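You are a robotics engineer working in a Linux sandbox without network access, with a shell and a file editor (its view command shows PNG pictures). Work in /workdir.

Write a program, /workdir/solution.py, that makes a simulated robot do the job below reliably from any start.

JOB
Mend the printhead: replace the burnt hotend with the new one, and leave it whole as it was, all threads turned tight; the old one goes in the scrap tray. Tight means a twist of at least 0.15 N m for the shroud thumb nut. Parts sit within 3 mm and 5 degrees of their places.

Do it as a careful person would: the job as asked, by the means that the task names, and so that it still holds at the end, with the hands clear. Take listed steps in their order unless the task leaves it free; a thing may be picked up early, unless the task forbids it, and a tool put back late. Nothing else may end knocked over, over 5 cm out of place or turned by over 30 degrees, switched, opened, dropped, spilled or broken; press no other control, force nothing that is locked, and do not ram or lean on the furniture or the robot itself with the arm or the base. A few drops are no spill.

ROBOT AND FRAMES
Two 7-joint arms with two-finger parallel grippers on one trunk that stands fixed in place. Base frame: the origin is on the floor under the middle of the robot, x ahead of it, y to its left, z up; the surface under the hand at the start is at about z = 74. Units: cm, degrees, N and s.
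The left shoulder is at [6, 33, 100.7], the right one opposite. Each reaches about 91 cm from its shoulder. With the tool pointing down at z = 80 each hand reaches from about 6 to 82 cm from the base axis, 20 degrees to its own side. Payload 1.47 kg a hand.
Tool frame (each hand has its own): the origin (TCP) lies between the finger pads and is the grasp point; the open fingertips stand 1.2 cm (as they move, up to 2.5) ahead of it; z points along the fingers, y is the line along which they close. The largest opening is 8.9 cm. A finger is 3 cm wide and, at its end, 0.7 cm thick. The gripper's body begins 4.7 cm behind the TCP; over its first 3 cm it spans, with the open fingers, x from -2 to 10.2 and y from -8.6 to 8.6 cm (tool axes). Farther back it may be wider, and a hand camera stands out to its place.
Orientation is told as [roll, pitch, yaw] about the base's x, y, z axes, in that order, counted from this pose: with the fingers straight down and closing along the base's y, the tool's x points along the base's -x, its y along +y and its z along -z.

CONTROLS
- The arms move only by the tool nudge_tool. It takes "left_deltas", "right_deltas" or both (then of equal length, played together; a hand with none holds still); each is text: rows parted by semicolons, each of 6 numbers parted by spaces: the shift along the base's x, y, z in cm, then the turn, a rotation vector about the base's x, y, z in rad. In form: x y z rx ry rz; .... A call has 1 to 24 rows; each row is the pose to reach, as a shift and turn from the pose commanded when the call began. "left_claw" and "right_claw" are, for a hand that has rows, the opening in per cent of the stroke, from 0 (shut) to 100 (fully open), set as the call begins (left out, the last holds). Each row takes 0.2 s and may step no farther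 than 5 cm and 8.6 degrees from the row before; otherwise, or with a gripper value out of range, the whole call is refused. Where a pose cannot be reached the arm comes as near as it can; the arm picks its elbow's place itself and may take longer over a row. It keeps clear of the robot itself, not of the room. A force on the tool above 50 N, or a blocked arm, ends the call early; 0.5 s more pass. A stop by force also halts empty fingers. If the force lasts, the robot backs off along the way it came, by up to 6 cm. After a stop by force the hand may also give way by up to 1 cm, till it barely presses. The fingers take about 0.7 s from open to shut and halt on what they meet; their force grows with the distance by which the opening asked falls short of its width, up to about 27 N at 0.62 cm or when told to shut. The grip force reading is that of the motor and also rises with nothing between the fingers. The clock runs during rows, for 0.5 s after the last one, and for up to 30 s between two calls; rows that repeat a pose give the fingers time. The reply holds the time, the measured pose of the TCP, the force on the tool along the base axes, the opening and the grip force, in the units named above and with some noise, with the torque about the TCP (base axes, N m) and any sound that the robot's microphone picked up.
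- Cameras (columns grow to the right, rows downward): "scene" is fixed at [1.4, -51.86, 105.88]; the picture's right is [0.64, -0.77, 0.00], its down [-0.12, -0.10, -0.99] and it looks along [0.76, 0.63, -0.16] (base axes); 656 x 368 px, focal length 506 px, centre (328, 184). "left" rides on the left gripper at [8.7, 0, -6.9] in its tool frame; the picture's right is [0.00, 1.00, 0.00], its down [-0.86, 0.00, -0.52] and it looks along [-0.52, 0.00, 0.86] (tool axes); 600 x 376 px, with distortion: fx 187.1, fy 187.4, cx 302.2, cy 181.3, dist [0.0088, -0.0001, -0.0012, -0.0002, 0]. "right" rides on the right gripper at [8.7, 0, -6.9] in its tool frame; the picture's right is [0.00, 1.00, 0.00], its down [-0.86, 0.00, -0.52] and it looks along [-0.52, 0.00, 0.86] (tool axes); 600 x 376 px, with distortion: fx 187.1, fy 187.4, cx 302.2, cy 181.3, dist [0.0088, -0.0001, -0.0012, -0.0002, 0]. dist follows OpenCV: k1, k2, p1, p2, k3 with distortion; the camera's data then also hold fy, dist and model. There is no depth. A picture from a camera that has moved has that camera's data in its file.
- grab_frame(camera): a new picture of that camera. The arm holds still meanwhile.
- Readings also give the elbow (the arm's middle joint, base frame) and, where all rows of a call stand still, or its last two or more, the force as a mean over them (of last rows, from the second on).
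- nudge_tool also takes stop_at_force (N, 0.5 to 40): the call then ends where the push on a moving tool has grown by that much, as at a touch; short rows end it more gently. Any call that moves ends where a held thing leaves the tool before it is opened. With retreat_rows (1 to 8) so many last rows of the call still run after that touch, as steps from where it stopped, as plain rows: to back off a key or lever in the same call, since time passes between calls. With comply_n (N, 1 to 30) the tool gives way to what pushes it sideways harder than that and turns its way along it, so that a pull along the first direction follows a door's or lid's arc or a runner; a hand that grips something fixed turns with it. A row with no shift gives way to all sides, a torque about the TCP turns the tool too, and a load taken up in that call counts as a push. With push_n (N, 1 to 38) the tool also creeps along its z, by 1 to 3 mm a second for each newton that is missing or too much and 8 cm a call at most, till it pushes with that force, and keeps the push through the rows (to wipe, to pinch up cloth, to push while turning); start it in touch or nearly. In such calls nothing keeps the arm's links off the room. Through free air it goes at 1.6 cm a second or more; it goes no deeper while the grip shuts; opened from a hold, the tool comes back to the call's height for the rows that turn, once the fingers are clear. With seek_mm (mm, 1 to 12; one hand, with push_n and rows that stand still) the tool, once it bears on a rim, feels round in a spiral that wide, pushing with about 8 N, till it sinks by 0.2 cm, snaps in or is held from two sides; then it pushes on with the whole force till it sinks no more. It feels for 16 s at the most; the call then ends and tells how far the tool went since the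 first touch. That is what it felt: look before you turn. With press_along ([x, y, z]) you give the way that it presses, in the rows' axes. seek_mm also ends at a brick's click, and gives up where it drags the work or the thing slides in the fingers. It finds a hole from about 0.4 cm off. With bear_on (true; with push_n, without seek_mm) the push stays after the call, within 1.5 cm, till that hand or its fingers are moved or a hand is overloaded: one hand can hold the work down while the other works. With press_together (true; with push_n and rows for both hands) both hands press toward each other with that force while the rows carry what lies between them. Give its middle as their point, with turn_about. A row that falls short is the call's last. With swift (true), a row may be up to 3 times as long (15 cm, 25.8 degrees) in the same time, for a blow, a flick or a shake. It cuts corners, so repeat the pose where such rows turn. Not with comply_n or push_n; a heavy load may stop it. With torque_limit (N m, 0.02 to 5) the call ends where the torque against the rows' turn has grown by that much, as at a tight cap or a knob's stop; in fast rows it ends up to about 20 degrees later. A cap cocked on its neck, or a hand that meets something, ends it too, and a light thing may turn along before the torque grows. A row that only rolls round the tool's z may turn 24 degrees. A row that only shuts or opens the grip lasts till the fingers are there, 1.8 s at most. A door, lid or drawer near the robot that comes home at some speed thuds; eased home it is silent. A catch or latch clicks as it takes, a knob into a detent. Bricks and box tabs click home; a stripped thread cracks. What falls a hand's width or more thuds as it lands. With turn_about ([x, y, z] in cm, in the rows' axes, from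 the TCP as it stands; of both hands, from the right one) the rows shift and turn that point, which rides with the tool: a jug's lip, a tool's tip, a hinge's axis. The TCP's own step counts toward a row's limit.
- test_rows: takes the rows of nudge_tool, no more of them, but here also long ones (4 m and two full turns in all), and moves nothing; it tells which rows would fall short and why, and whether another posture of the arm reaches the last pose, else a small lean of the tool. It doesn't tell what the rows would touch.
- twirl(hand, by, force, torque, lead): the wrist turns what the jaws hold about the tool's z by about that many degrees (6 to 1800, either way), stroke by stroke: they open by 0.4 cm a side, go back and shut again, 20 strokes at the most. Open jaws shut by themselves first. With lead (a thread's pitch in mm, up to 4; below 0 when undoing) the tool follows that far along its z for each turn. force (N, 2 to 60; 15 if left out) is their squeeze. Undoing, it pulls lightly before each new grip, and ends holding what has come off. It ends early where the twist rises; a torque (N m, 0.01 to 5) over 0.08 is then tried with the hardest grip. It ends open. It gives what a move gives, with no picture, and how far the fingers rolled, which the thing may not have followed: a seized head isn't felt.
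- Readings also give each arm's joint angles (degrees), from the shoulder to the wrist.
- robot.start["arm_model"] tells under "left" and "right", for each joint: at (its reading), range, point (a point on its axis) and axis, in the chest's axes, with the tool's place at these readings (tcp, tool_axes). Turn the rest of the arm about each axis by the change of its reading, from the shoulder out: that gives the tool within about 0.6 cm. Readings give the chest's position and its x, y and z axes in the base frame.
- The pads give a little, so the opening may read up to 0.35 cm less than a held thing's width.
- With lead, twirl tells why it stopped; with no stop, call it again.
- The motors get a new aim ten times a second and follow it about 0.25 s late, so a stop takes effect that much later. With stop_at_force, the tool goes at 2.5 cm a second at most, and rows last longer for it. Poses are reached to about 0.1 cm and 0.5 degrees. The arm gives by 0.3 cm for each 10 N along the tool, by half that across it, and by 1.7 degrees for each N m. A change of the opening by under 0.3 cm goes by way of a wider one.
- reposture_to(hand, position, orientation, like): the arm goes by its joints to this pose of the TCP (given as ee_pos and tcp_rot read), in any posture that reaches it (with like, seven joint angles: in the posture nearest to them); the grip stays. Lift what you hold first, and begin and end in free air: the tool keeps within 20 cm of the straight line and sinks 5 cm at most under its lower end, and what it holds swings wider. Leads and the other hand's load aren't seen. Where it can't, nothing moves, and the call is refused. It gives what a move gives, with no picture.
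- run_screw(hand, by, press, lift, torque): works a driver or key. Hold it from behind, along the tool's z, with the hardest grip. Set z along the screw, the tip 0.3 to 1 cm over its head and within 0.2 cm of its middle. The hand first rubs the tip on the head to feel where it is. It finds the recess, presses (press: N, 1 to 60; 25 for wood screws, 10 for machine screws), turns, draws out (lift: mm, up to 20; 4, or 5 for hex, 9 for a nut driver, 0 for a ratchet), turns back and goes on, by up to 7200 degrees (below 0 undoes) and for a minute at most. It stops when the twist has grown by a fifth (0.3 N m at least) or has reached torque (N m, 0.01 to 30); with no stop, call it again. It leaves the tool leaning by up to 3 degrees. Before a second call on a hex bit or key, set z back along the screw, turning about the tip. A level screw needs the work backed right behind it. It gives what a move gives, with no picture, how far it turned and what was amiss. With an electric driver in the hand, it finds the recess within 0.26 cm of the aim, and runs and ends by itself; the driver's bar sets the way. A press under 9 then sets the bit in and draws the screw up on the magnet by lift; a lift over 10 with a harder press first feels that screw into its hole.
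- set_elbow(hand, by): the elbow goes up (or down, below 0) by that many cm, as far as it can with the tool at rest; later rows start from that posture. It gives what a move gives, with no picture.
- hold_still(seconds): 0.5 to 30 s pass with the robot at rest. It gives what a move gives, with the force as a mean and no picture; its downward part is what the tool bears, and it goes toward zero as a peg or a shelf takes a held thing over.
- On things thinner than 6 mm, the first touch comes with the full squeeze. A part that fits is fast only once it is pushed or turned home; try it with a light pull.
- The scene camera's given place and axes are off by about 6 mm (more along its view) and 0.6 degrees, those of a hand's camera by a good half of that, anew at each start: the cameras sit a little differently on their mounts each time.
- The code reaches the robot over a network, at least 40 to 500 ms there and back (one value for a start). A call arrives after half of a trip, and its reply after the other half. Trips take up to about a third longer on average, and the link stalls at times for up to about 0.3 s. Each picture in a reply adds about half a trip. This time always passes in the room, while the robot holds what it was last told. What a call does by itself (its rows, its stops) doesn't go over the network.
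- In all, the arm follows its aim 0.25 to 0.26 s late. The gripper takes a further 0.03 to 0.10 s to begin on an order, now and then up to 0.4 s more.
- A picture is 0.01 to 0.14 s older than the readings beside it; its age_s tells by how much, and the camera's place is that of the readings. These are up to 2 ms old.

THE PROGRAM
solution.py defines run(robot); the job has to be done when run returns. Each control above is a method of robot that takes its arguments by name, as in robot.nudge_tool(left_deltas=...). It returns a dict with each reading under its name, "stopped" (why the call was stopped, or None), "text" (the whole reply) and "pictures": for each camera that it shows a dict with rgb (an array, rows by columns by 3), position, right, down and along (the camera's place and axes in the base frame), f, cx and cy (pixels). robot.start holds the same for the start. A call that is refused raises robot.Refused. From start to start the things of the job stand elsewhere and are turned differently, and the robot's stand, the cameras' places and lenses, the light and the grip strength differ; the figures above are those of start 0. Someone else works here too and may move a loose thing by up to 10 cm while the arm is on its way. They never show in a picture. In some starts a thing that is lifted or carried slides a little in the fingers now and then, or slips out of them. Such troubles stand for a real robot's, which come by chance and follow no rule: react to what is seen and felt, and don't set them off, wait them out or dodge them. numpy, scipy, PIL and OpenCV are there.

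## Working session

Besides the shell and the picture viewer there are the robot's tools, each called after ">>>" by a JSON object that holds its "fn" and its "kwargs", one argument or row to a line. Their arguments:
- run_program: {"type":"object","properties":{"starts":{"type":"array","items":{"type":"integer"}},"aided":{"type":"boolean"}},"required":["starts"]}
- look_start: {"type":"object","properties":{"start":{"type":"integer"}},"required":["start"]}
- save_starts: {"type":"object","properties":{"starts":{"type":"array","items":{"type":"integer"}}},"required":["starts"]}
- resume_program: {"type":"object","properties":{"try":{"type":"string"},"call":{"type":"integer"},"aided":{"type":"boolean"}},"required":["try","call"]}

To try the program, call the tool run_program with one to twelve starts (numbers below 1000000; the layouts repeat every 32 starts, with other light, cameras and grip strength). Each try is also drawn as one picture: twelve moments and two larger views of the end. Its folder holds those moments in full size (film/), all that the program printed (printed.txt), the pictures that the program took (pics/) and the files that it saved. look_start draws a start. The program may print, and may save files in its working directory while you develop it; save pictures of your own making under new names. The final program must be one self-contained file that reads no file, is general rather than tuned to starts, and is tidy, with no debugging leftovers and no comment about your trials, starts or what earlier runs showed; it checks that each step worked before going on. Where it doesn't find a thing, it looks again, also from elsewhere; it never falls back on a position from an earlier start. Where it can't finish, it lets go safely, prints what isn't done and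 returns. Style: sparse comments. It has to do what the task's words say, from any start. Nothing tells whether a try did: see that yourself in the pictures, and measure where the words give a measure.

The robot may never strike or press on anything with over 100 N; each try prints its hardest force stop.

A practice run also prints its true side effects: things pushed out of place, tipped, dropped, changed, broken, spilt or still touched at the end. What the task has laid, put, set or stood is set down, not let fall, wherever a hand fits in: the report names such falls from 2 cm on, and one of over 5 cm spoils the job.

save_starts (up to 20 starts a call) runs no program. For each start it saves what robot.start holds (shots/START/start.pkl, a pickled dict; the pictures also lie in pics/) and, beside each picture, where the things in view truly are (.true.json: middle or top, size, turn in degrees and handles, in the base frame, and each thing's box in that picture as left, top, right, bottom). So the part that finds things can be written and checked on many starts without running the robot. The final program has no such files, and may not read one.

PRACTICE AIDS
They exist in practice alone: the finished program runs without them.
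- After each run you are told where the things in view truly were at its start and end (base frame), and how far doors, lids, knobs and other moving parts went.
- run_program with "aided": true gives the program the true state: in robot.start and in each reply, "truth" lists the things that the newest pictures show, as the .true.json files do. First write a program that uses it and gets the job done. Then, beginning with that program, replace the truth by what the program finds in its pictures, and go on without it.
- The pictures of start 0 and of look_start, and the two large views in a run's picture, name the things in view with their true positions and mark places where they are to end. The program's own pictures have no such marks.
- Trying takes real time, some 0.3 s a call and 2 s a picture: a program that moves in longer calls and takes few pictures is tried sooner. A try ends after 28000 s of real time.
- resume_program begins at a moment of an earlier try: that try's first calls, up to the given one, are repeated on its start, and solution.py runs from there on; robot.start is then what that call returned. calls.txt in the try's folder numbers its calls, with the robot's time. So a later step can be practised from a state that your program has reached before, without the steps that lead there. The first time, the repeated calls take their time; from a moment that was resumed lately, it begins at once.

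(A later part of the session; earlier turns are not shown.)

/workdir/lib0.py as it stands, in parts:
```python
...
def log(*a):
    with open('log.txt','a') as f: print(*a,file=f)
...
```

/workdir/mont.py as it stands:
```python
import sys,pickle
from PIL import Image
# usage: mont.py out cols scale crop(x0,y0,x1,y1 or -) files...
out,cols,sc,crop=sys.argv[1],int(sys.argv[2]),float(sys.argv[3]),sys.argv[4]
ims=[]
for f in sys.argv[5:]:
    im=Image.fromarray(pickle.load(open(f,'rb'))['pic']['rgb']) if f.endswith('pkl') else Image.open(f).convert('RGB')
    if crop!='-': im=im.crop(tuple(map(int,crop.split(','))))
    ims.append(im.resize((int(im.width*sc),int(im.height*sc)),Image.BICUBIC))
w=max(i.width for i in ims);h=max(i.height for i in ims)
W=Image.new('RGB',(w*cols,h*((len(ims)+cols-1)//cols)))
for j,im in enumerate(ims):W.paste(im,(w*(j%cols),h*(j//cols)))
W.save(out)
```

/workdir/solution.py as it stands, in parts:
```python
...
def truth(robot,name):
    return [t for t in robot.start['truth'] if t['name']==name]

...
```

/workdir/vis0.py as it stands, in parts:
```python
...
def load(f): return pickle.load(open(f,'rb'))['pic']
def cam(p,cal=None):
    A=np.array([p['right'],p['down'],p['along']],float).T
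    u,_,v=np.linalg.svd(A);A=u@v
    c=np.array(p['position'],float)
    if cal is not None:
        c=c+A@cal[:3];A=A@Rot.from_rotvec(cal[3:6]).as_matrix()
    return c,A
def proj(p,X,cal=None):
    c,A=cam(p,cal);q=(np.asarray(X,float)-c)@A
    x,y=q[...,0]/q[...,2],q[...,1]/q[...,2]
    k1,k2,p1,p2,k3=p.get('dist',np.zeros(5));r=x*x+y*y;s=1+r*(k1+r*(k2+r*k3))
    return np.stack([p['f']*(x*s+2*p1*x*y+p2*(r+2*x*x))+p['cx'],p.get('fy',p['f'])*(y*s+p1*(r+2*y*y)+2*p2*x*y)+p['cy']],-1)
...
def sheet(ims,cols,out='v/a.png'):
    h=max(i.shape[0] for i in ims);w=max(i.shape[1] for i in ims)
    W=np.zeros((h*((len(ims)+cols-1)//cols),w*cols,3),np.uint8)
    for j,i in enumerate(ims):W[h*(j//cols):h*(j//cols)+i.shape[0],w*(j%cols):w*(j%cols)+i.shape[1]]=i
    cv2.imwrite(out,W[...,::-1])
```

```bash
cd /workdir
cat > col.py <<'E'
from vis0 import *
import glob
def chroma(p):
    im=cv2.GaussianBlur(p['rgb'].astype(np.float32),(0,0),0.6)+4
    L=np.log(im);u=L[...,0]-L[...,1];v=L[...,2]-L[...,1];l=np.log(im.mean(-1))
    X=np.stack(np.meshgrid(np.arange(48,76,.7),np.arange(-15,32,.7),[74.],indexing='ij'),-1).reshape(-1,3)
    c,A=cam(p);X=X[(X-c)@A[:,2]>2]
    uv=proj(p,X).round().astype(int);ok=(uv[:,0]>=0)&(uv[:,0]<600)&(uv[:,1]>=0)&(uv[:,1]<300);uv=uv[ok]
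    s=np.stack([a[uv[:,1],uv[:,0]] for a in(u,v,l)],-1)
    t=s[(s[:,0]>0.05)&(s[:,0]<.55)&(s[:,1]<-.05)&(s[:,1]>-.6)]
    return u,v,l,np.median(t,0),len(t)/len(s),t.std(0)
if __name__=='__main__':
    fs=sorted(glob.glob('runs/011*/s?.pkl'))+sorted(glob.glob('runs/011*/c[0-8].pkl'))+glob.glob('runs/009_start0/[nsb]*.pkl')+glob.glob('runs/007_start0/[pqs]*.pkl')
    H=[np.zeros((500,500)) for _ in range(2)]
    for f in fs:
        p=load(f);u,v,l,m,fr,sd=chroma(p)
        if f.endswith(('sl.pkl','c4.pkl','c6.pkl')):print(f[9:],m.round(2),round(fr,2),sd.round(2),p['f'])
        k=(l>m[2]-1.2)
        H[0]+=np.histogram2d((v-m[1])[k],(u-m[0])[k],500,[[-2,1.5],[-1.5,2]])[0]
        H[1]+=np.histogram2d((l-m[2]).ravel(),((u-m[0])-(v-m[1])).ravel(),500,[[-2,1.5],[-1.5,2]])[0]
    ims=[]
    for h in H:
        g=np.log1p(h);g=cv2.applyColorMap((255*g/g.max()).astype(np.uint8),cv2.COLORMAP_TURBO)[...,::-1].copy()
        for t in np.arange(-2,2.1,.5):
            r=int((t+2)/3.5*500);c=int((t+1.5)/3.5*500)
            if 0<=r<500:g[r,::5]=255;cv2.putText(g,str(t),(0,r),0,.4,(255,255,255))
            if 0<=c<500:g[::5,c]=255;cv2.putText(g,str(t),(c,495),0,.4,(255,255,255))
        ims.append(g)
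    sheet(ims,2)
E
python3 col.py; python3 mont.py v/b.png 6 1.3 185,95,415,265 runs/011*/c{1,4,6}.pkl
```

```text
start1/sl.pkl [ 0.21 -0.32  4.31] 0.83 [0.03 0.05 0.26] 187.1
start10/sl.pkl [ 0.28 -0.36  4.48] 0.79 [0.05 0.07 0.32] 187.1
start13/sl.pkl [ 0.19 -0.29  4.66] 0.82 [0.03 0.04 0.23] 187.1
start3/sl.pkl [ 0.31 -0.35  4.61] 0.93 [0.05 0.07 0.3 ] 187.1
start6/sl.pkl [ 0.25 -0.31  4.4 ] 0.84 [0.03 0.05 0.28] 187.1
start8/sl.pkl [ 0.29 -0.36  4.32] 0.73 [0.05 0.07 0.37] 187.1
start1/c4.pkl [ 0.17 -0.24  4.4 ] 0.8 [0.05 0.06 0.49] 187.1
start1/c6.pkl [ 0.19 -0.29  4.25] 0.76 [0.05 0.07 0.49] 187.1
start10/c4.pkl [ 0.23 -0.27  4.62] 0.79 [0.06 0.07 0.47] 187.1
start10/c6.pkl [ 0.26 -0.33  4.5 ] 0.71 [0.08 0.1  0.61] 187.1
start13/c4.pkl [ 0.15 -0.21  4.77] 0.83 [0.05 0.05 0.42] 187.1
start13/c6.pkl [ 0.15 -0.22  4.8 ] 0.79 [0.05 0.06 0.44] 187.1
start3/c4.pkl [ 0.24 -0.24  4.76] 0.87 [0.08 0.09 0.57] 187.1
start3/c6.pkl [ 0.29 -0.31  4.56] 0.9 [0.08 0.1  0.63] 187.1
start6/c4.pkl [ 0.2  -0.22  4.55] 0.86 [0.05 0.06 0.49] 187.1
start6/c6.pkl [ 0.19 -0.2   4.62] 0.87 [0.05 0.06 0.52] 187.1
start8/c4.pkl [ 0.26 -0.28  4.5 ] 0.85 [0.06 0.07 0.55] 187.1
start8/c6.pkl [ 0.27 -0.32  4.31] 0.74 [0.06 0.08 0.59] 187.1
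```

View /workdir/v/a.png

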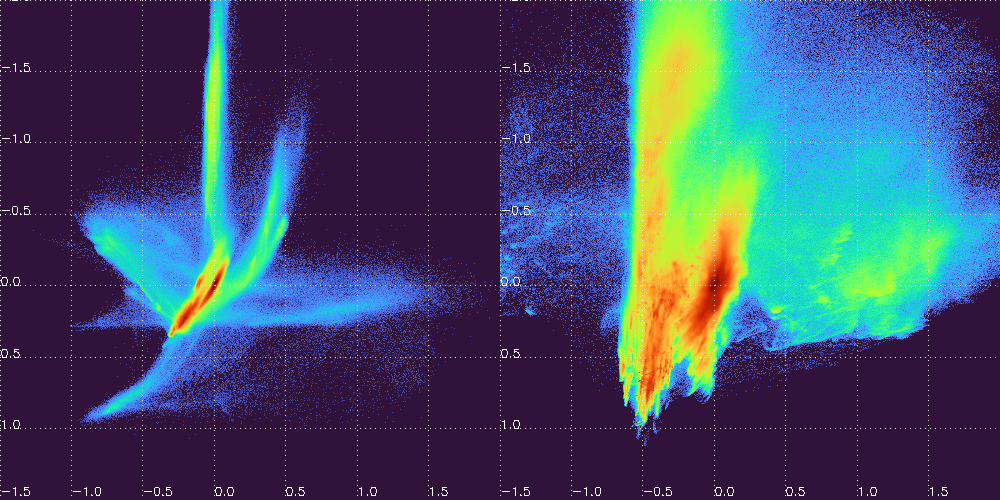

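View /workdir/v/b.png

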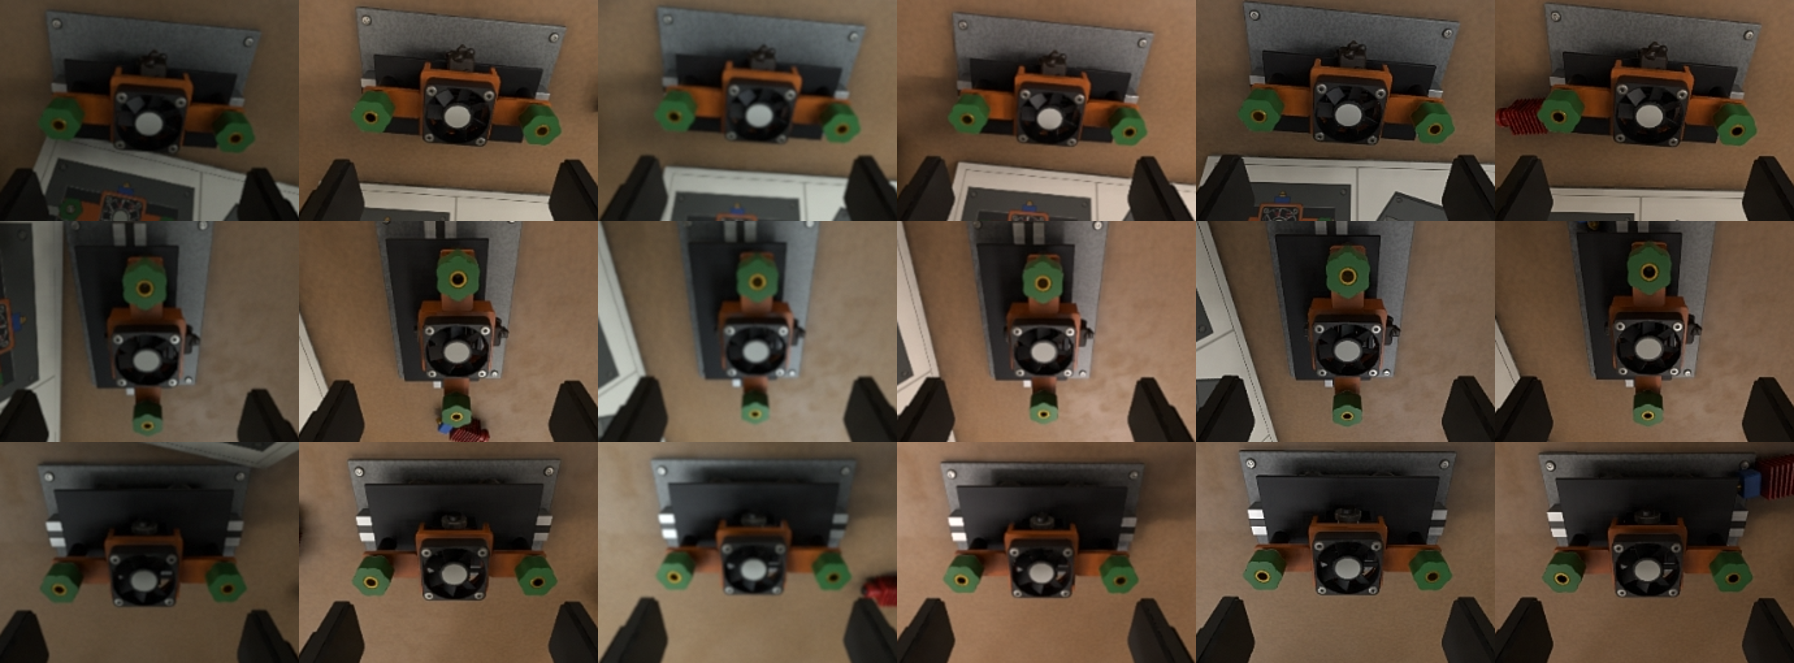

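```bash
cd /workdir
mkdir -p src && cat > src/a_head.py <<'E'
"""Replace the printhead's burnt hotend: take the head apart, swap the hotend, put it together again."""
from collections import namedtuple

import cv2
import numpy as np
from scipy.optimize import least_squares
from scipy.spatial.transform import Rotation

BENCH = 74.0
UP = np.array([0.0, 0.0, 1.0])
TOOL_DOWN = np.diag([-1.0, 1.0, -1.0])

# Heights over the bench and sizes of the printhead, cm.
STUD_SPAN = 4.8
STUD_TOP = 6.55
EAR_TOP = 5.5
HOTEND_AXIS = 4.0
FAN_HEIGHT = 1.0
NUT_HEIGHT = 1.7
THREAD_LENGTH = 0.48
THREAD_PITCH_MM = 0.8
THREAD_DEGREES = 2160
TIGHT = 0.22
CARD_LEAN = np.radians(28)


class Trouble(Exception):
    """A step did not work out, and may be tried again."""


class GiveUp(Exception):
    """The job cannot be finished."""


class Pose(namedtuple("Pose", "p R")):
    def apply(self, points):
        return self.p + np.asarray(points, float) @ self.R.T

    def local(self, points):
        return (np.asarray(points, float) - self.p) @ self.R

    def times(self, other):
        return Pose(self.apply(other.p), self.R @ other.R)

    def inverse(self):
        return Pose(-self.R.T @ self.p, self.R.T)

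    def shifted(self, by):
        return Pose(self.p + np.asarray(by, float), self.R)


def turn(axis, degrees):
    return Rotation.from_euler(axis, degrees, degrees=True).as_matrix()


def angle_between(a, b):
    return np.degrees(Rotation.from_matrix(a @ b.T).magnitude())


def heading(vector):
    return np.degrees(np.arctan2(vector[1], vector[0]))


def wrap(degrees):
    return (degrees + 180) % 360 - 180


def unit(vector):
    return vector / max(np.linalg.norm(vector), 1e-9)


def flat_distance(a, b):
    return np.linalg.norm(np.asarray(a)[..., :2] - np.asarray(b)[..., :2], axis=-1)


def ramp(value, low, high):
    return np.clip((value - low) / (high - low), 0, 1)


def grid(*axes):
    return np.stack(np.meshgrid(*axes, indexing="ij"), -1)


def tool_axes(yaw, pitch=0.0):
    return turn("z", yaw) @ turn("y", pitch) @ TOOL_DOWN


def fingertip_reach(width):
    return np.interp(width, [0, 1.9, 3.1, 4.4, 6.2, 8.85], [2.45, 2.52, 2.5, 2.36, 2.07, 1.22])


E
cat > src/b_view.py <<'E'
# ---------------------------------------------------------------- pictures

class View:
    """A hand camera's picture, with its geometry and soft masks of the job's colours."""

    def __init__(self, picture, mount, width):
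        self.data = picture
        self.mount = mount
        self.width = width
        self.rgb = np.asarray(picture["rgb"], np.float32)
        u, _, v = np.linalg.svd(np.array([picture["right"], picture["down"], picture["along"]], float).T)
        self.nominal = Pose(np.array(picture["position"], float), u @ v)
        self.focal = np.array([picture["f"], picture.get("fy", picture["f"])], float)
        self.centre = np.array([picture["cx"], picture["cy"]], float)
        self.dist = np.array(picture.get("dist", np.zeros(5)), float)
        self.masks = self._colours()

    def camera(self, mount=None):
        mount = self.mount if mount is None else mount
        return self.nominal.times(Pose(mount[:3], Rotation.from_rotvec(mount[3:6]).as_matrix()))

    def tool(self):
        axes = np.array([[0, -0.8568, -0.5157], [1, 0, 0], [0, -0.5157, 0.8568]])
        return self.nominal.times(Pose(np.array([8.7, 0, -6.9]), axes).inverse())

    def project(self, points, camera=None):
        q = (camera or self.camera()).local(points)
        depth = np.maximum(q[..., 2], 0.05)
        x, y = q[..., 0] / depth, q[..., 1] / depth
        k1, k2, p1, p2, _ = self.dist
        r = np.minimum(x * x + y * y, 6)
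        gain = 1 + r * (k1 + r * k2)
        bent = np.stack([x * gain + 2 * p1 * x * y + p2 * (r + 2 * x * x),
                         y * gain + p1 * (r + 2 * y * y) + 2 * p2 * x * y], -1)
        return np.clip(bent * self.focal + self.centre, -5000, 5000)

    def ray(self, pixel):
        plain = cv2.undistortPoints(((np.asarray(pixel, float) - self.centre) / self.focal).reshape(1, 1, 2),
                                    np.eye(3), self.dist).ravel()
        return unit(self.camera().R @ [plain[0], plain[1], 1])

    def on_plane(self, pixel, z):
        origin, ray = self.camera().p, self.ray(pixel)
        return origin + ray * (z - origin[2]) / min(ray[2], -1e-3)

    def sample(self, image, points):
        pixels = self.project(points).astype(np.float32)
        if pixels.ndim == 2:
            return cv2.remap(image, pixels[None, :, 0], pixels[None, :, 1], cv2.INTER_LINEAR)[0]
        return cv2.remap(image, pixels[..., 0], pixels[..., 1], cv2.INTER_LINEAR)

    def _open_pixels(self):
        """1 where the hand's own fingers and body do not hide the scene."""
        mask = np.ones(self.rgb.shape[:2], np.float32)
        tool, camera = self.tool(), self.camera()
        tip, half = fingertip_reach(self.width), self.width / 2
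        shapes = [box((-2, 2), (-5.5, 5.5), (-7, -4.2))]
        for side in (-1, 1):
            shapes.append(box((-1.6, 1.6), (side * (half - 0.08), side * (half + 0.85)), (tip - 5.5, tip + 0.1)))
            shapes.append(box((-1.6, 1.6), (side * half, side * (half + 1.4)), (tip - 5.5, tip - 1.8)))
            shapes.append(np.vstack([box((-1.9, 1.9), (side * half, side * (half + 2.2)), (tip - 5.5, tip - 4.2)),
                                     box((-1.9, 1.9), (side * 1.5, side * 7), (-7, -6))]))
        for shape in shapes:
            outline = cv2.convexHull(self.project(tool.apply(shape), camera).astype(np.int32))
            cv2.fillConvexPoly(mask, outline, 0)
        return mask

    def _colours(self):
        smooth = cv2.GaussianBlur(self.rgb, (0, 0), 0.6) + 4
        red, green, blue = np.log(smooth).transpose(2, 0, 1)
        chroma = np.dstack([red - green, blue - green, np.log(smooth.mean(-1))])
        clear = self._open_pixels()
        spots = grid(np.arange(44, 80, 0.7), np.arange(-22, 36, 0.7), [BENCH])[:, :, 0]
        found = self.sample(chroma, spots)[self.sample(clear, spots) > 0.9]
        found = found[(abs(found[:, 0] - 0.28) < 0.22) & (abs(found[:, 1] + 0.33) < 0.27)]
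        bench = np.median(found, 0) if len(found) > 50 else np.array([0.24, -0.29, np.median(chroma[..., 2])])
        u, v, light = (chroma - bench.astype(np.float32)).transpose(2, 0, 1)
        lit = ramp(smooth.max(-1), 16, 24)
        warm = u + 0.3 * v
        plain = np.hypot(u + 0.24, v - 0.29)
        masks = {
            "green": ramp(np.minimum(-u - 0.2, 0.2 - v + 0.5 * (-u - 0.4)), 0.03, 0.2) * lit,
            "blue": ramp(np.minimum(v - 0.38, -u - 0.15), 0.03, 0.2) * lit,
            "red": ramp(np.minimum(warm - 0.15, v + 0.3 + 0.2 * u), 0.1, 0.35) * lit,
            "orange": ramp(warm, 0.07, 0.17) * ramp(-warm, -0.6, -0.45) * ramp(-v + 0.3 * u, -0.05, 0.1) * lit,
            "yellow": ramp(-v, 0.55, 0.75) * ramp(-abs(u), -0.25, -0.15) * lit,
            "white": ramp(-plain, -0.25, -0.17) * ramp(light, -0.35, 0.05),
            "dark": ramp(-light, 0.35, 0.95) * ramp(-plain, -0.55, -0.4),
            "bench": ramp(-abs(warm), -0.12, -0.08) * ramp(-abs(v + 0.08), -0.36, -0.28) * ramp(light, -1.0, -0.8),
        }
        masks = {name: mask.astype(np.float32) * clear for name, mask in masks.items()}
        masks["clear"] = clear
        masks["light"] = light
        return masks

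    def blobs(self, colour, least):
        """(pixel, area) of each patch of a colour that has at least so many pixels."""
        mask = cv2.morphologyEx((self.masks[colour] > 0.5).astype(np.uint8), cv2.MORPH_CLOSE, np.ones((3, 3)))
        count, _, stats, middles = cv2.connectedComponentsWithStats(mask)
        return [(middles[i], stats[i, cv2.CC_STAT_AREA]) for i in range(1, count) if stats[i, cv2.CC_STAT_AREA] >= least]

    def disc(self, guess, kind):
        """Pixel of the middle of the fan's hub or of a nut's insert near a guessed place, or None."""
        radius, least, most = (1.25, 1.3, 2.9) if kind == "hub" else (0.68, 0.25, 1.1)
        steps = np.arange(-radius, radius + 0.01, 0.04)
        offsets = grid(steps, steps, [0.0])[:, :, 0]
        distance = np.linalg.norm(offsets, axis=-1)
        inside, rim = distance < radius, (distance < radius) & (distance > radius - 0.15)
        middle = np.array(guess, float)
        for _ in range(6):
            patch = self.sample(self.rgb, middle + offsets)
            if kind == "hub":
                score = patch.mean(-1)
                low, high = np.median(score[rim]), np.percentile(score[inside], 85)
                weight = ramp(score, low + 0.35 * (high - low), low + 0.65 * (high - low) + 1e-3)
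            else:
                score = patch[..., 1] - patch[..., 0]
                level = np.percentile(score[inside], 70)
                weight = ramp(-score, -0.6 * level, -0.25 * level + 1e-3)
            weight = weight * inside
            if weight.sum() < 1:
                return None
            middle = middle + (offsets * weight[..., None]).sum((0, 1)) / weight.sum()
        hidden = self.sample(self.masks["clear"], middle + offsets)[inside].min() < 0.5
        if hidden or not least < weight.sum() * 0.04 ** 2 < most or weight[rim].mean() > 0.12:
            return None
        return self.project(middle)


def box(xs, ys, zs):
    return grid(xs, ys, zs).reshape(-1, 3).astype(float)


def triangulate(sights):
    """The point nearest to the rays of (view, pixel) pairs, and its worst distance from them."""
    origins = [view.camera().p for view, _ in sights]
    across = [np.eye(3) - np.outer(ray, ray) for ray in (view.ray(pixel) for view, pixel in sights)]
    point = np.linalg.lstsq(np.vstack(across), np.concatenate([a @ o for a, o in zip(across, origins)]), rcond=None)[0]
    return point, max(np.linalg.norm(a @ (point - o)) for a, o in zip(across, origins))


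E
cat > t_ba.py <<'E'
import glob,pickle,sys
exec(open('src/a_head.py').read()+open('src/b_view.py').read())
def LV(f,mount):
    d=pickle.load(open(f,'rb'));return View(d['pic'],mount,d['state'].get('left_gripper_width',8.85))
for r in sorted(glob.glob('runs/011*')):
    tr=pickle.load(open(r+'/truth.pkl','rb'));c=np.array([t for t in tr if t['name']=='fan shroud'][0]['centre'])
    mount=np.zeros(6);V=[LV(r+'/c%d.pkl'%k,mount) for k in range(9)]
    def feats(x):
        H=Pose(np.array([x[0],x[1],x[2]]),turn('z',x[3]));return H.apply([[0,0,6.5+x[4]],[0,4.8+x[5],7.2],[0,-4.8-x[5],7.2]])
    x=np.array([c[0],c[1],74,0,0,0,0,0,0.])
    for rnd in range(3):
        F=feats(x);obs=[]
        for i,v in enumerate(V):
            for k in range(3):
                m=v.disc(F[k],'hub' if k==0 else 'nut')
                if m is not None:obs.append((i,k,m))
        def res(z):
            F=feats(z[6:]);return np.concatenate([(lambda q:(q-V[i].centre)*(1+z[12])+V[i].centre+z[13:15])(V[i].project(F[k],V[i].camera(z[:6])))-m for i,k,m in obs]+[z[:3]/2,z[3:6]/0.04,z[12:15]*float(sys.argv[1])*np.array([50,1,1])])
        s=least_squares(res,np.r_[mount,x],loss='soft_l1',f_scale=0.3)
        mount[:]=s.x[:6];x=s.x[6:]
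    e=s.fun[:2*len(obs)]
    print(r[9:],len(obs),'rms',e.std().round(2),'max',abs(e).max().round(2),mount[:3].round(2),np.degrees(mount[3:]).round(2),'err',(x[:3]-[c[0],c[1],74]).round(3),x[3:].round(3))
E
python3 t_ba.py 100; python3 t_ba.py 0.05
```

```text
start1 25 rms 0.17 max 0.71 [ 0.42 -0.38  0.51] [0.06 0.22 0.17] err [-0.011  0.104 -0.131] [ 0.055 -0.063  0.016  0.    -0.    -0.   ]
start10 27 rms 0.19 max 1.04 [-0.21  0.15 -0.15] [-0.08 -0.05 -0.06] err [-0.034  0.071  0.297] [ 0.086 -0.071  0.036  0.    -0.    -0.   ]
start13 27 rms 0.17 max 0.62 [-0.26  0.05 -0.48] [-0.39  0.06 -0.07] err [-0.039  0.037  0.071] [ 0.08  -0.052  0.014  0.    -0.    -0.   ]
start3 27 rms 0.17 max 0.46 [ 0.38 -0.15 -0.41] [-0.23  0.34  0.13] err [ 0.003 -0.038 -0.184] [-0.435 -0.048  0.002  0.     0.    -0.   ]
start6 27 rms 0.18 max 1.03 [-0.11  0.21  0.24] [-0.58  0.51 -0.32] err [-0.022 -0.022  0.14 ] [ 0.291 -0.066  0.029  0.    -0.    -0.   ]
start8 27 rms 0.17 max 0.6 [0.05 0.22 0.42] [-0.17 -0.13  0.03] err [-0.003 -0.033  0.094] [-0.221 -0.061  0.017  0.    -0.    -0.   ]
start1 25 rms 0.16 max 0.69 [ 0.43 -0.4   0.46] [0.08 0.19 0.16] err [-0.011  0.103 -0.154] [ 0.06  -0.06   0.014  0.005 -0.082 -0.156]
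start10 27 rms 0.19 max 1.09 [-0.22  0.17 -0.2 ] [ 0.26 -0.21 -0.04] err [-0.035  0.072  0.376] [ 0.084 -0.07   0.057 -0.006 -0.721 -1.282]
start13 27 rms 0.17 max 0.65 [-0.27  0.05 -0.57] [-0.11 -0.12 -0.01] err [-0.04   0.037  0.107] [ 0.037 -0.048  0.027  0.002 -0.68  -1.106]
start3 27 rms 0.16 max 0.46 [ 0.38 -0.16 -0.52] [0.07 0.41 0.11] err [ 0.003 -0.039 -0.172] [-0.412 -0.041  0.008  0.006  0.308 -1.226]
start6 27 rms 0.19 max 1.07 [-0.11  0.23  0.15] [-0.13  0.33 -0.28] err [-0.023 -0.022  0.235] [ 0.266 -0.063  0.056 -0.005 -0.683 -1.726]
start8 27 rms 0.16 max 0.61 [0.05 0.22 0.3 ] [ 0.11 -0.18  0.06] err [-0.003 -0.033  0.133] [-0.248 -0.055  0.029  0.004 -0.18  -1.191]
```

```bash
cd /workdir && ls && cat src/a_head.py && cat src/b_view.py
```

```text
ba0.py
cal0.npy
col.py
exp1.py
exp10.py
exp11.py
exp12.py
exp2.py
exp3.py
exp4.py
exp5.py
exp6.py
exp7.py
exp8.py
exp9.py
lib0.py
mont.py
pics
runs
shots
solution.py
src
start0
summ.py
t_ba.py
v
vis0.py
"""Replace the printhead's burnt hotend: take the head apart, swap the hotend, put it together again."""
from collections import namedtuple

import cv2
import numpy as np
from scipy.optimize import least_squares
from scipy.spatial.transform import Rotation

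BENCH = 74.0
UP = np.array([0.0, 0.0, 1.0])
TOOL_DOWN = np.diag([-1.0, 1.0, -1.0])

# Heights over the bench and sizes of the printhead, cm.
STUD_SPAN = 4.8
STUD_TOP = 6.55
EAR_TOP = 5.5
HOTEND_AXIS = 4.0
FAN_HEIGHT = 1.0
NUT_HEIGHT = 1.7
THREAD_LENGTH = 0.48
THREAD_PITCH_MM = 0.8
THREAD_DEGREES = 2160
TIGHT = 0.22
CARD_LEAN = np.radians(28)


class Trouble(Exception):
    """A step did not work out, and may be tried again."""


class GiveUp(Exception):
    """The job cannot be finished."""


class Pose(namedtuple("Pose", "p R")):
    def apply(self, points):
        return self.p + np.asarray(points, float) @ self.R.T

    def local(self, points):
        return (np.asarray(points, float) - self.p) @ self.R

    def times(self, other):
        return Pose(self.apply(other.p), self.R @ other.R)

    def inverse(self):
        return Pose(-self.R.T @ self.p, self.R.T)

    def shifted(self, by):
        return Pose(self.p + np.asarray(by, float), self.R)


def turn(axis, degrees):
    return Rotation.from_euler(axis, degrees, degrees=True).as_matrix()


def angle_between(a, b):
    return np.degrees(Rotation.from_matrix(a @ b.T).magnitude())


def heading(vector):
    return np.degrees(np.arctan2(vector[1], vector[0]))


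def wrap(degrees):
    return (degrees + 180) % 360 - 180


def unit(vector):
    return vector / max(np.linalg.norm(vector), 1e-9)


def flat_distance(a, b):
    return np.linalg.norm(np.asarray(a)[..., :2] - np.asarray(b)[..., :2], axis=-1)


def ramp(value, low, high):
    return np.clip((value - low) / (high - low), 0, 1)


def grid(*axes):
    return np.stack(np.meshgrid(*axes, indexing="ij"), -1)


def tool_axes(yaw, pitch=0.0):
    return turn("z", yaw) @ turn("y", pitch) @ TOOL_DOWN


def fingertip_reach(width):
    return np.interp(width, [0, 1.9, 3.1, 4.4, 6.2, 8.85], [2.45, 2.52, 2.5, 2.36, 2.07, 1.22])


# ---------------------------------------------------------------- pictures

class View:
    """A hand camera's picture, with its geometry and soft masks of the job's colours."""

    def __init__(self, picture, mount, width):
        self.data = picture
        self.mount = mount
        self.width = width
        self.rgb = np.asarray(picture["rgb"], np.float32)
        u, _, v = np.linalg.svd(np.array([picture["right"], picture["down"], picture["along"]], float).T)
        self.nominal = Pose(np.array(picture["position"], float), u @ v)
        self.focal = np.array([picture["f"], picture.get("fy", picture["f"])], float)
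        self.centre = np.array([picture["cx"], picture["cy"]], float)
        self.dist = np.array(picture.get("dist", np.zeros(5)), float)
        self.masks = self._colours()

    def camera(self, mount=None):
        mount = self.mount if mount is None else mount
        return self.nominal.times(Pose(mount[:3], Rotation.from_rotvec(mount[3:6]).as_matrix()))

    def tool(self):
        axes = np.array([[0, -0.8568, -0.5157], [1, 0, 0], [0, -0.5157, 0.8568]])
        return self.nominal.times(Pose(np.array([8.7, 0, -6.9]), axes).inverse())

    def project(self, points, camera=None):
        q = (camera or self.camera()).local(points)
        depth = np.maximum(q[..., 2], 0.05)
        x, y = q[..., 0] / depth, q[..., 1] / depth
        k1, k2, p1, p2, _ = self.dist
        r = np.minimum(x * x + y * y, 6)
        gain = 1 + r * (k1 + r * k2)
        bent = np.stack([x * gain + 2 * p1 * x * y + p2 * (r + 2 * x * x),
                         y * gain + p1 * (r + 2 * y * y) + 2 * p2 * x * y], -1)
        return np.clip(bent * self.focal + self.centre, -5000, 5000)

    def ray(self, pixel):
        plain = cv2.undistortPoints(((np.asarray(pixel, float) - self.centre) / self.focal).reshape(1, 1, 2),
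                                    np.eye(3), self.dist).ravel()
        return unit(self.camera().R @ [plain[0], plain[1], 1])

    def on_plane(self, pixel, z):
        origin, ray = self.camera().p, self.ray(pixel)
        return origin + ray * (z - origin[2]) / min(ray[2], -1e-3)

    def sample(self, image, points):
        pixels = self.project(points).astype(np.float32)
        if pixels.ndim == 2:
            return cv2.remap(image, pixels[None, :, 0], pixels[None, :, 1], cv2.INTER_LINEAR)[0]
        return cv2.remap(image, pixels[..., 0], pixels[..., 1], cv2.INTER_LINEAR)

    def _open_pixels(self):
        """1 where the hand's own fingers and body do not hide the scene."""
        mask = np.ones(self.rgb.shape[:2], np.float32)
        tool, camera = self.tool(), self.camera()
        tip, half = fingertip_reach(self.width), self.width / 2
        shapes = [box((-2, 2), (-5.5, 5.5), (-7, -4.2))]
        for side in (-1, 1):
            shapes.append(box((-1.6, 1.6), (side * (half - 0.08), side * (half + 0.85)), (tip - 5.5, tip + 0.1)))
            shapes.append(box((-1.6, 1.6), (side * half, side * (half + 1.4)), (tip - 5.5, tip - 1.8)))
            shapes.append(np.vstack([box((-1.9, 1.9), (side * half, side * (half + 2.2)), (tip - 5.5, tip - 4.2)),
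                                     box((-1.9, 1.9), (side * 1.5, side * 7), (-7, -6))]))
        for shape in shapes:
            outline = cv2.convexHull(self.project(tool.apply(shape), camera).astype(np.int32))
            cv2.fillConvexPoly(mask, outline, 0)
        return mask

    def _colours(self):
        smooth = cv2.GaussianBlur(self.rgb, (0, 0), 0.6) + 4
        red, green, blue = np.log(smooth).transpose(2, 0, 1)
        chroma = np.dstack([red - green, blue - green, np.log(smooth.mean(-1))])
        clear = self._open_pixels()
        spots = grid(np.arange(44, 80, 0.7), np.arange(-22, 36, 0.7), [BENCH])[:, :, 0]
        found = self.sample(chroma, spots)[self.sample(clear, spots) > 0.9]
        found = found[(abs(found[:, 0] - 0.28) < 0.22) & (abs(found[:, 1] + 0.33) < 0.27)]
        bench = np.median(found, 0) if len(found) > 50 else np.array([0.24, -0.29, np.median(chroma[..., 2])])
        u, v, light = (chroma - bench.astype(np.float32)).transpose(2, 0, 1)
        lit = ramp(smooth.max(-1), 16, 24)
        warm = u + 0.3 * v
        plain = np.hypot(u + 0.24, v - 0.29)
        masks = {
            "green": ramp(np.minimum(-u - 0.2, 0.2 - v + 0.5 * (-u - 0.4)), 0.03, 0.2) * lit,
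            "blue": ramp(np.minimum(v - 0.38, -u - 0.15), 0.03, 0.2) * lit,
            "red": ramp(np.minimum(warm - 0.15, v + 0.3 + 0.2 * u), 0.1, 0.35) * lit,
            "orange": ramp(warm, 0.07, 0.17) * ramp(-warm, -0.6, -0.45) * ramp(-v + 0.3 * u, -0.05, 0.1) * lit,
            "yellow": ramp(-v, 0.55, 0.75) * ramp(-abs(u), -0.25, -0.15) * lit,
            "white": ramp(-plain, -0.25, -0.17) * ramp(light, -0.35, 0.05),
            "dark": ramp(-light, 0.35, 0.95) * ramp(-plain, -0.55, -0.4),
            "bench": ramp(-abs(warm), -0.12, -0.08) * ramp(-abs(v + 0.08), -0.36, -0.28) * ramp(light, -1.0, -0.8),
        }
        masks = {name: mask.astype(np.float32) * clear for name, mask in masks.items()}
        masks["clear"] = clear
        masks["light"] = light
        return masks

    def blobs(self, colour, least):
        """(pixel, area) of each patch of a colour that has at least so many pixels."""
        mask = cv2.morphologyEx((self.masks[colour] > 0.5).astype(np.uint8), cv2.MORPH_CLOSE, np.ones((3, 3)))
        count, _, stats, middles = cv2.connectedComponentsWithStats(mask)
        return [(middles[i], stats[i, cv2.CC_STAT_AREA]) for i in range(1, count) if stats[i, cv2.CC_STAT_AREA] >= least]

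    def disc(self, guess, kind):
        """Pixel of the middle of the fan's hub or of a nut's insert near a guessed place, or None."""
        radius, least, most = (1.25, 1.3, 2.9) if kind == "hub" else (0.68, 0.25, 1.1)
        steps = np.arange(-radius, radius + 0.01, 0.04)
        offsets = grid(steps, steps, [0.0])[:, :, 0]
        distance = np.linalg.norm(offsets, axis=-1)
        inside, rim = distance < radius, (distance < radius) & (distance > radius - 0.15)
        middle = np.array(guess, float)
        for _ in range(6):
            patch = self.sample(self.rgb, middle + offsets)
            if kind == "hub":
                score = patch.mean(-1)
                low, high = np.median(score[rim]), np.percentile(score[inside], 85)
                weight = ramp(score, low + 0.35 * (high - low), low + 0.65 * (high - low) + 1e-3)
            else:
                score = patch[..., 1] - patch[..., 0]
                level = np.percentile(score[inside], 70)
                weight = ramp(-score, -0.6 * level, -0.25 * level + 1e-3)
            weight = weight * inside
            if weight.sum() < 1:
                return None
            middle = middle + (offsets * weight[..., None]).sum((0, 1)) / weight.sum()
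        hidden = self.sample(self.masks["clear"], middle + offsets)[inside].min() < 0.5
        if hidden or not least < weight.sum() * 0.04 ** 2 < most or weight[rim].mean() > 0.12:
            return None
        return self.project(middle)


def box(xs, ys, zs):
    return grid(xs, ys, zs).reshape(-1, 3).astype(float)


def triangulate(sights):
    """The point nearest to the rays of (view, pixel) pairs, and its worst distance from them."""
    origins = [view.camera().p for view, _ in sights]
    across = [np.eye(3) - np.outer(ray, ray) for ray in (view.ray(pixel) for view, pixel in sights)]
    point = np.linalg.lstsq(np.vstack(across), np.concatenate([a @ o for a, o in zip(across, origins)]), rcond=None)[0]
    return point, max(np.linalg.norm(a @ (point - o)) for a, o in zip(across, origins))
```

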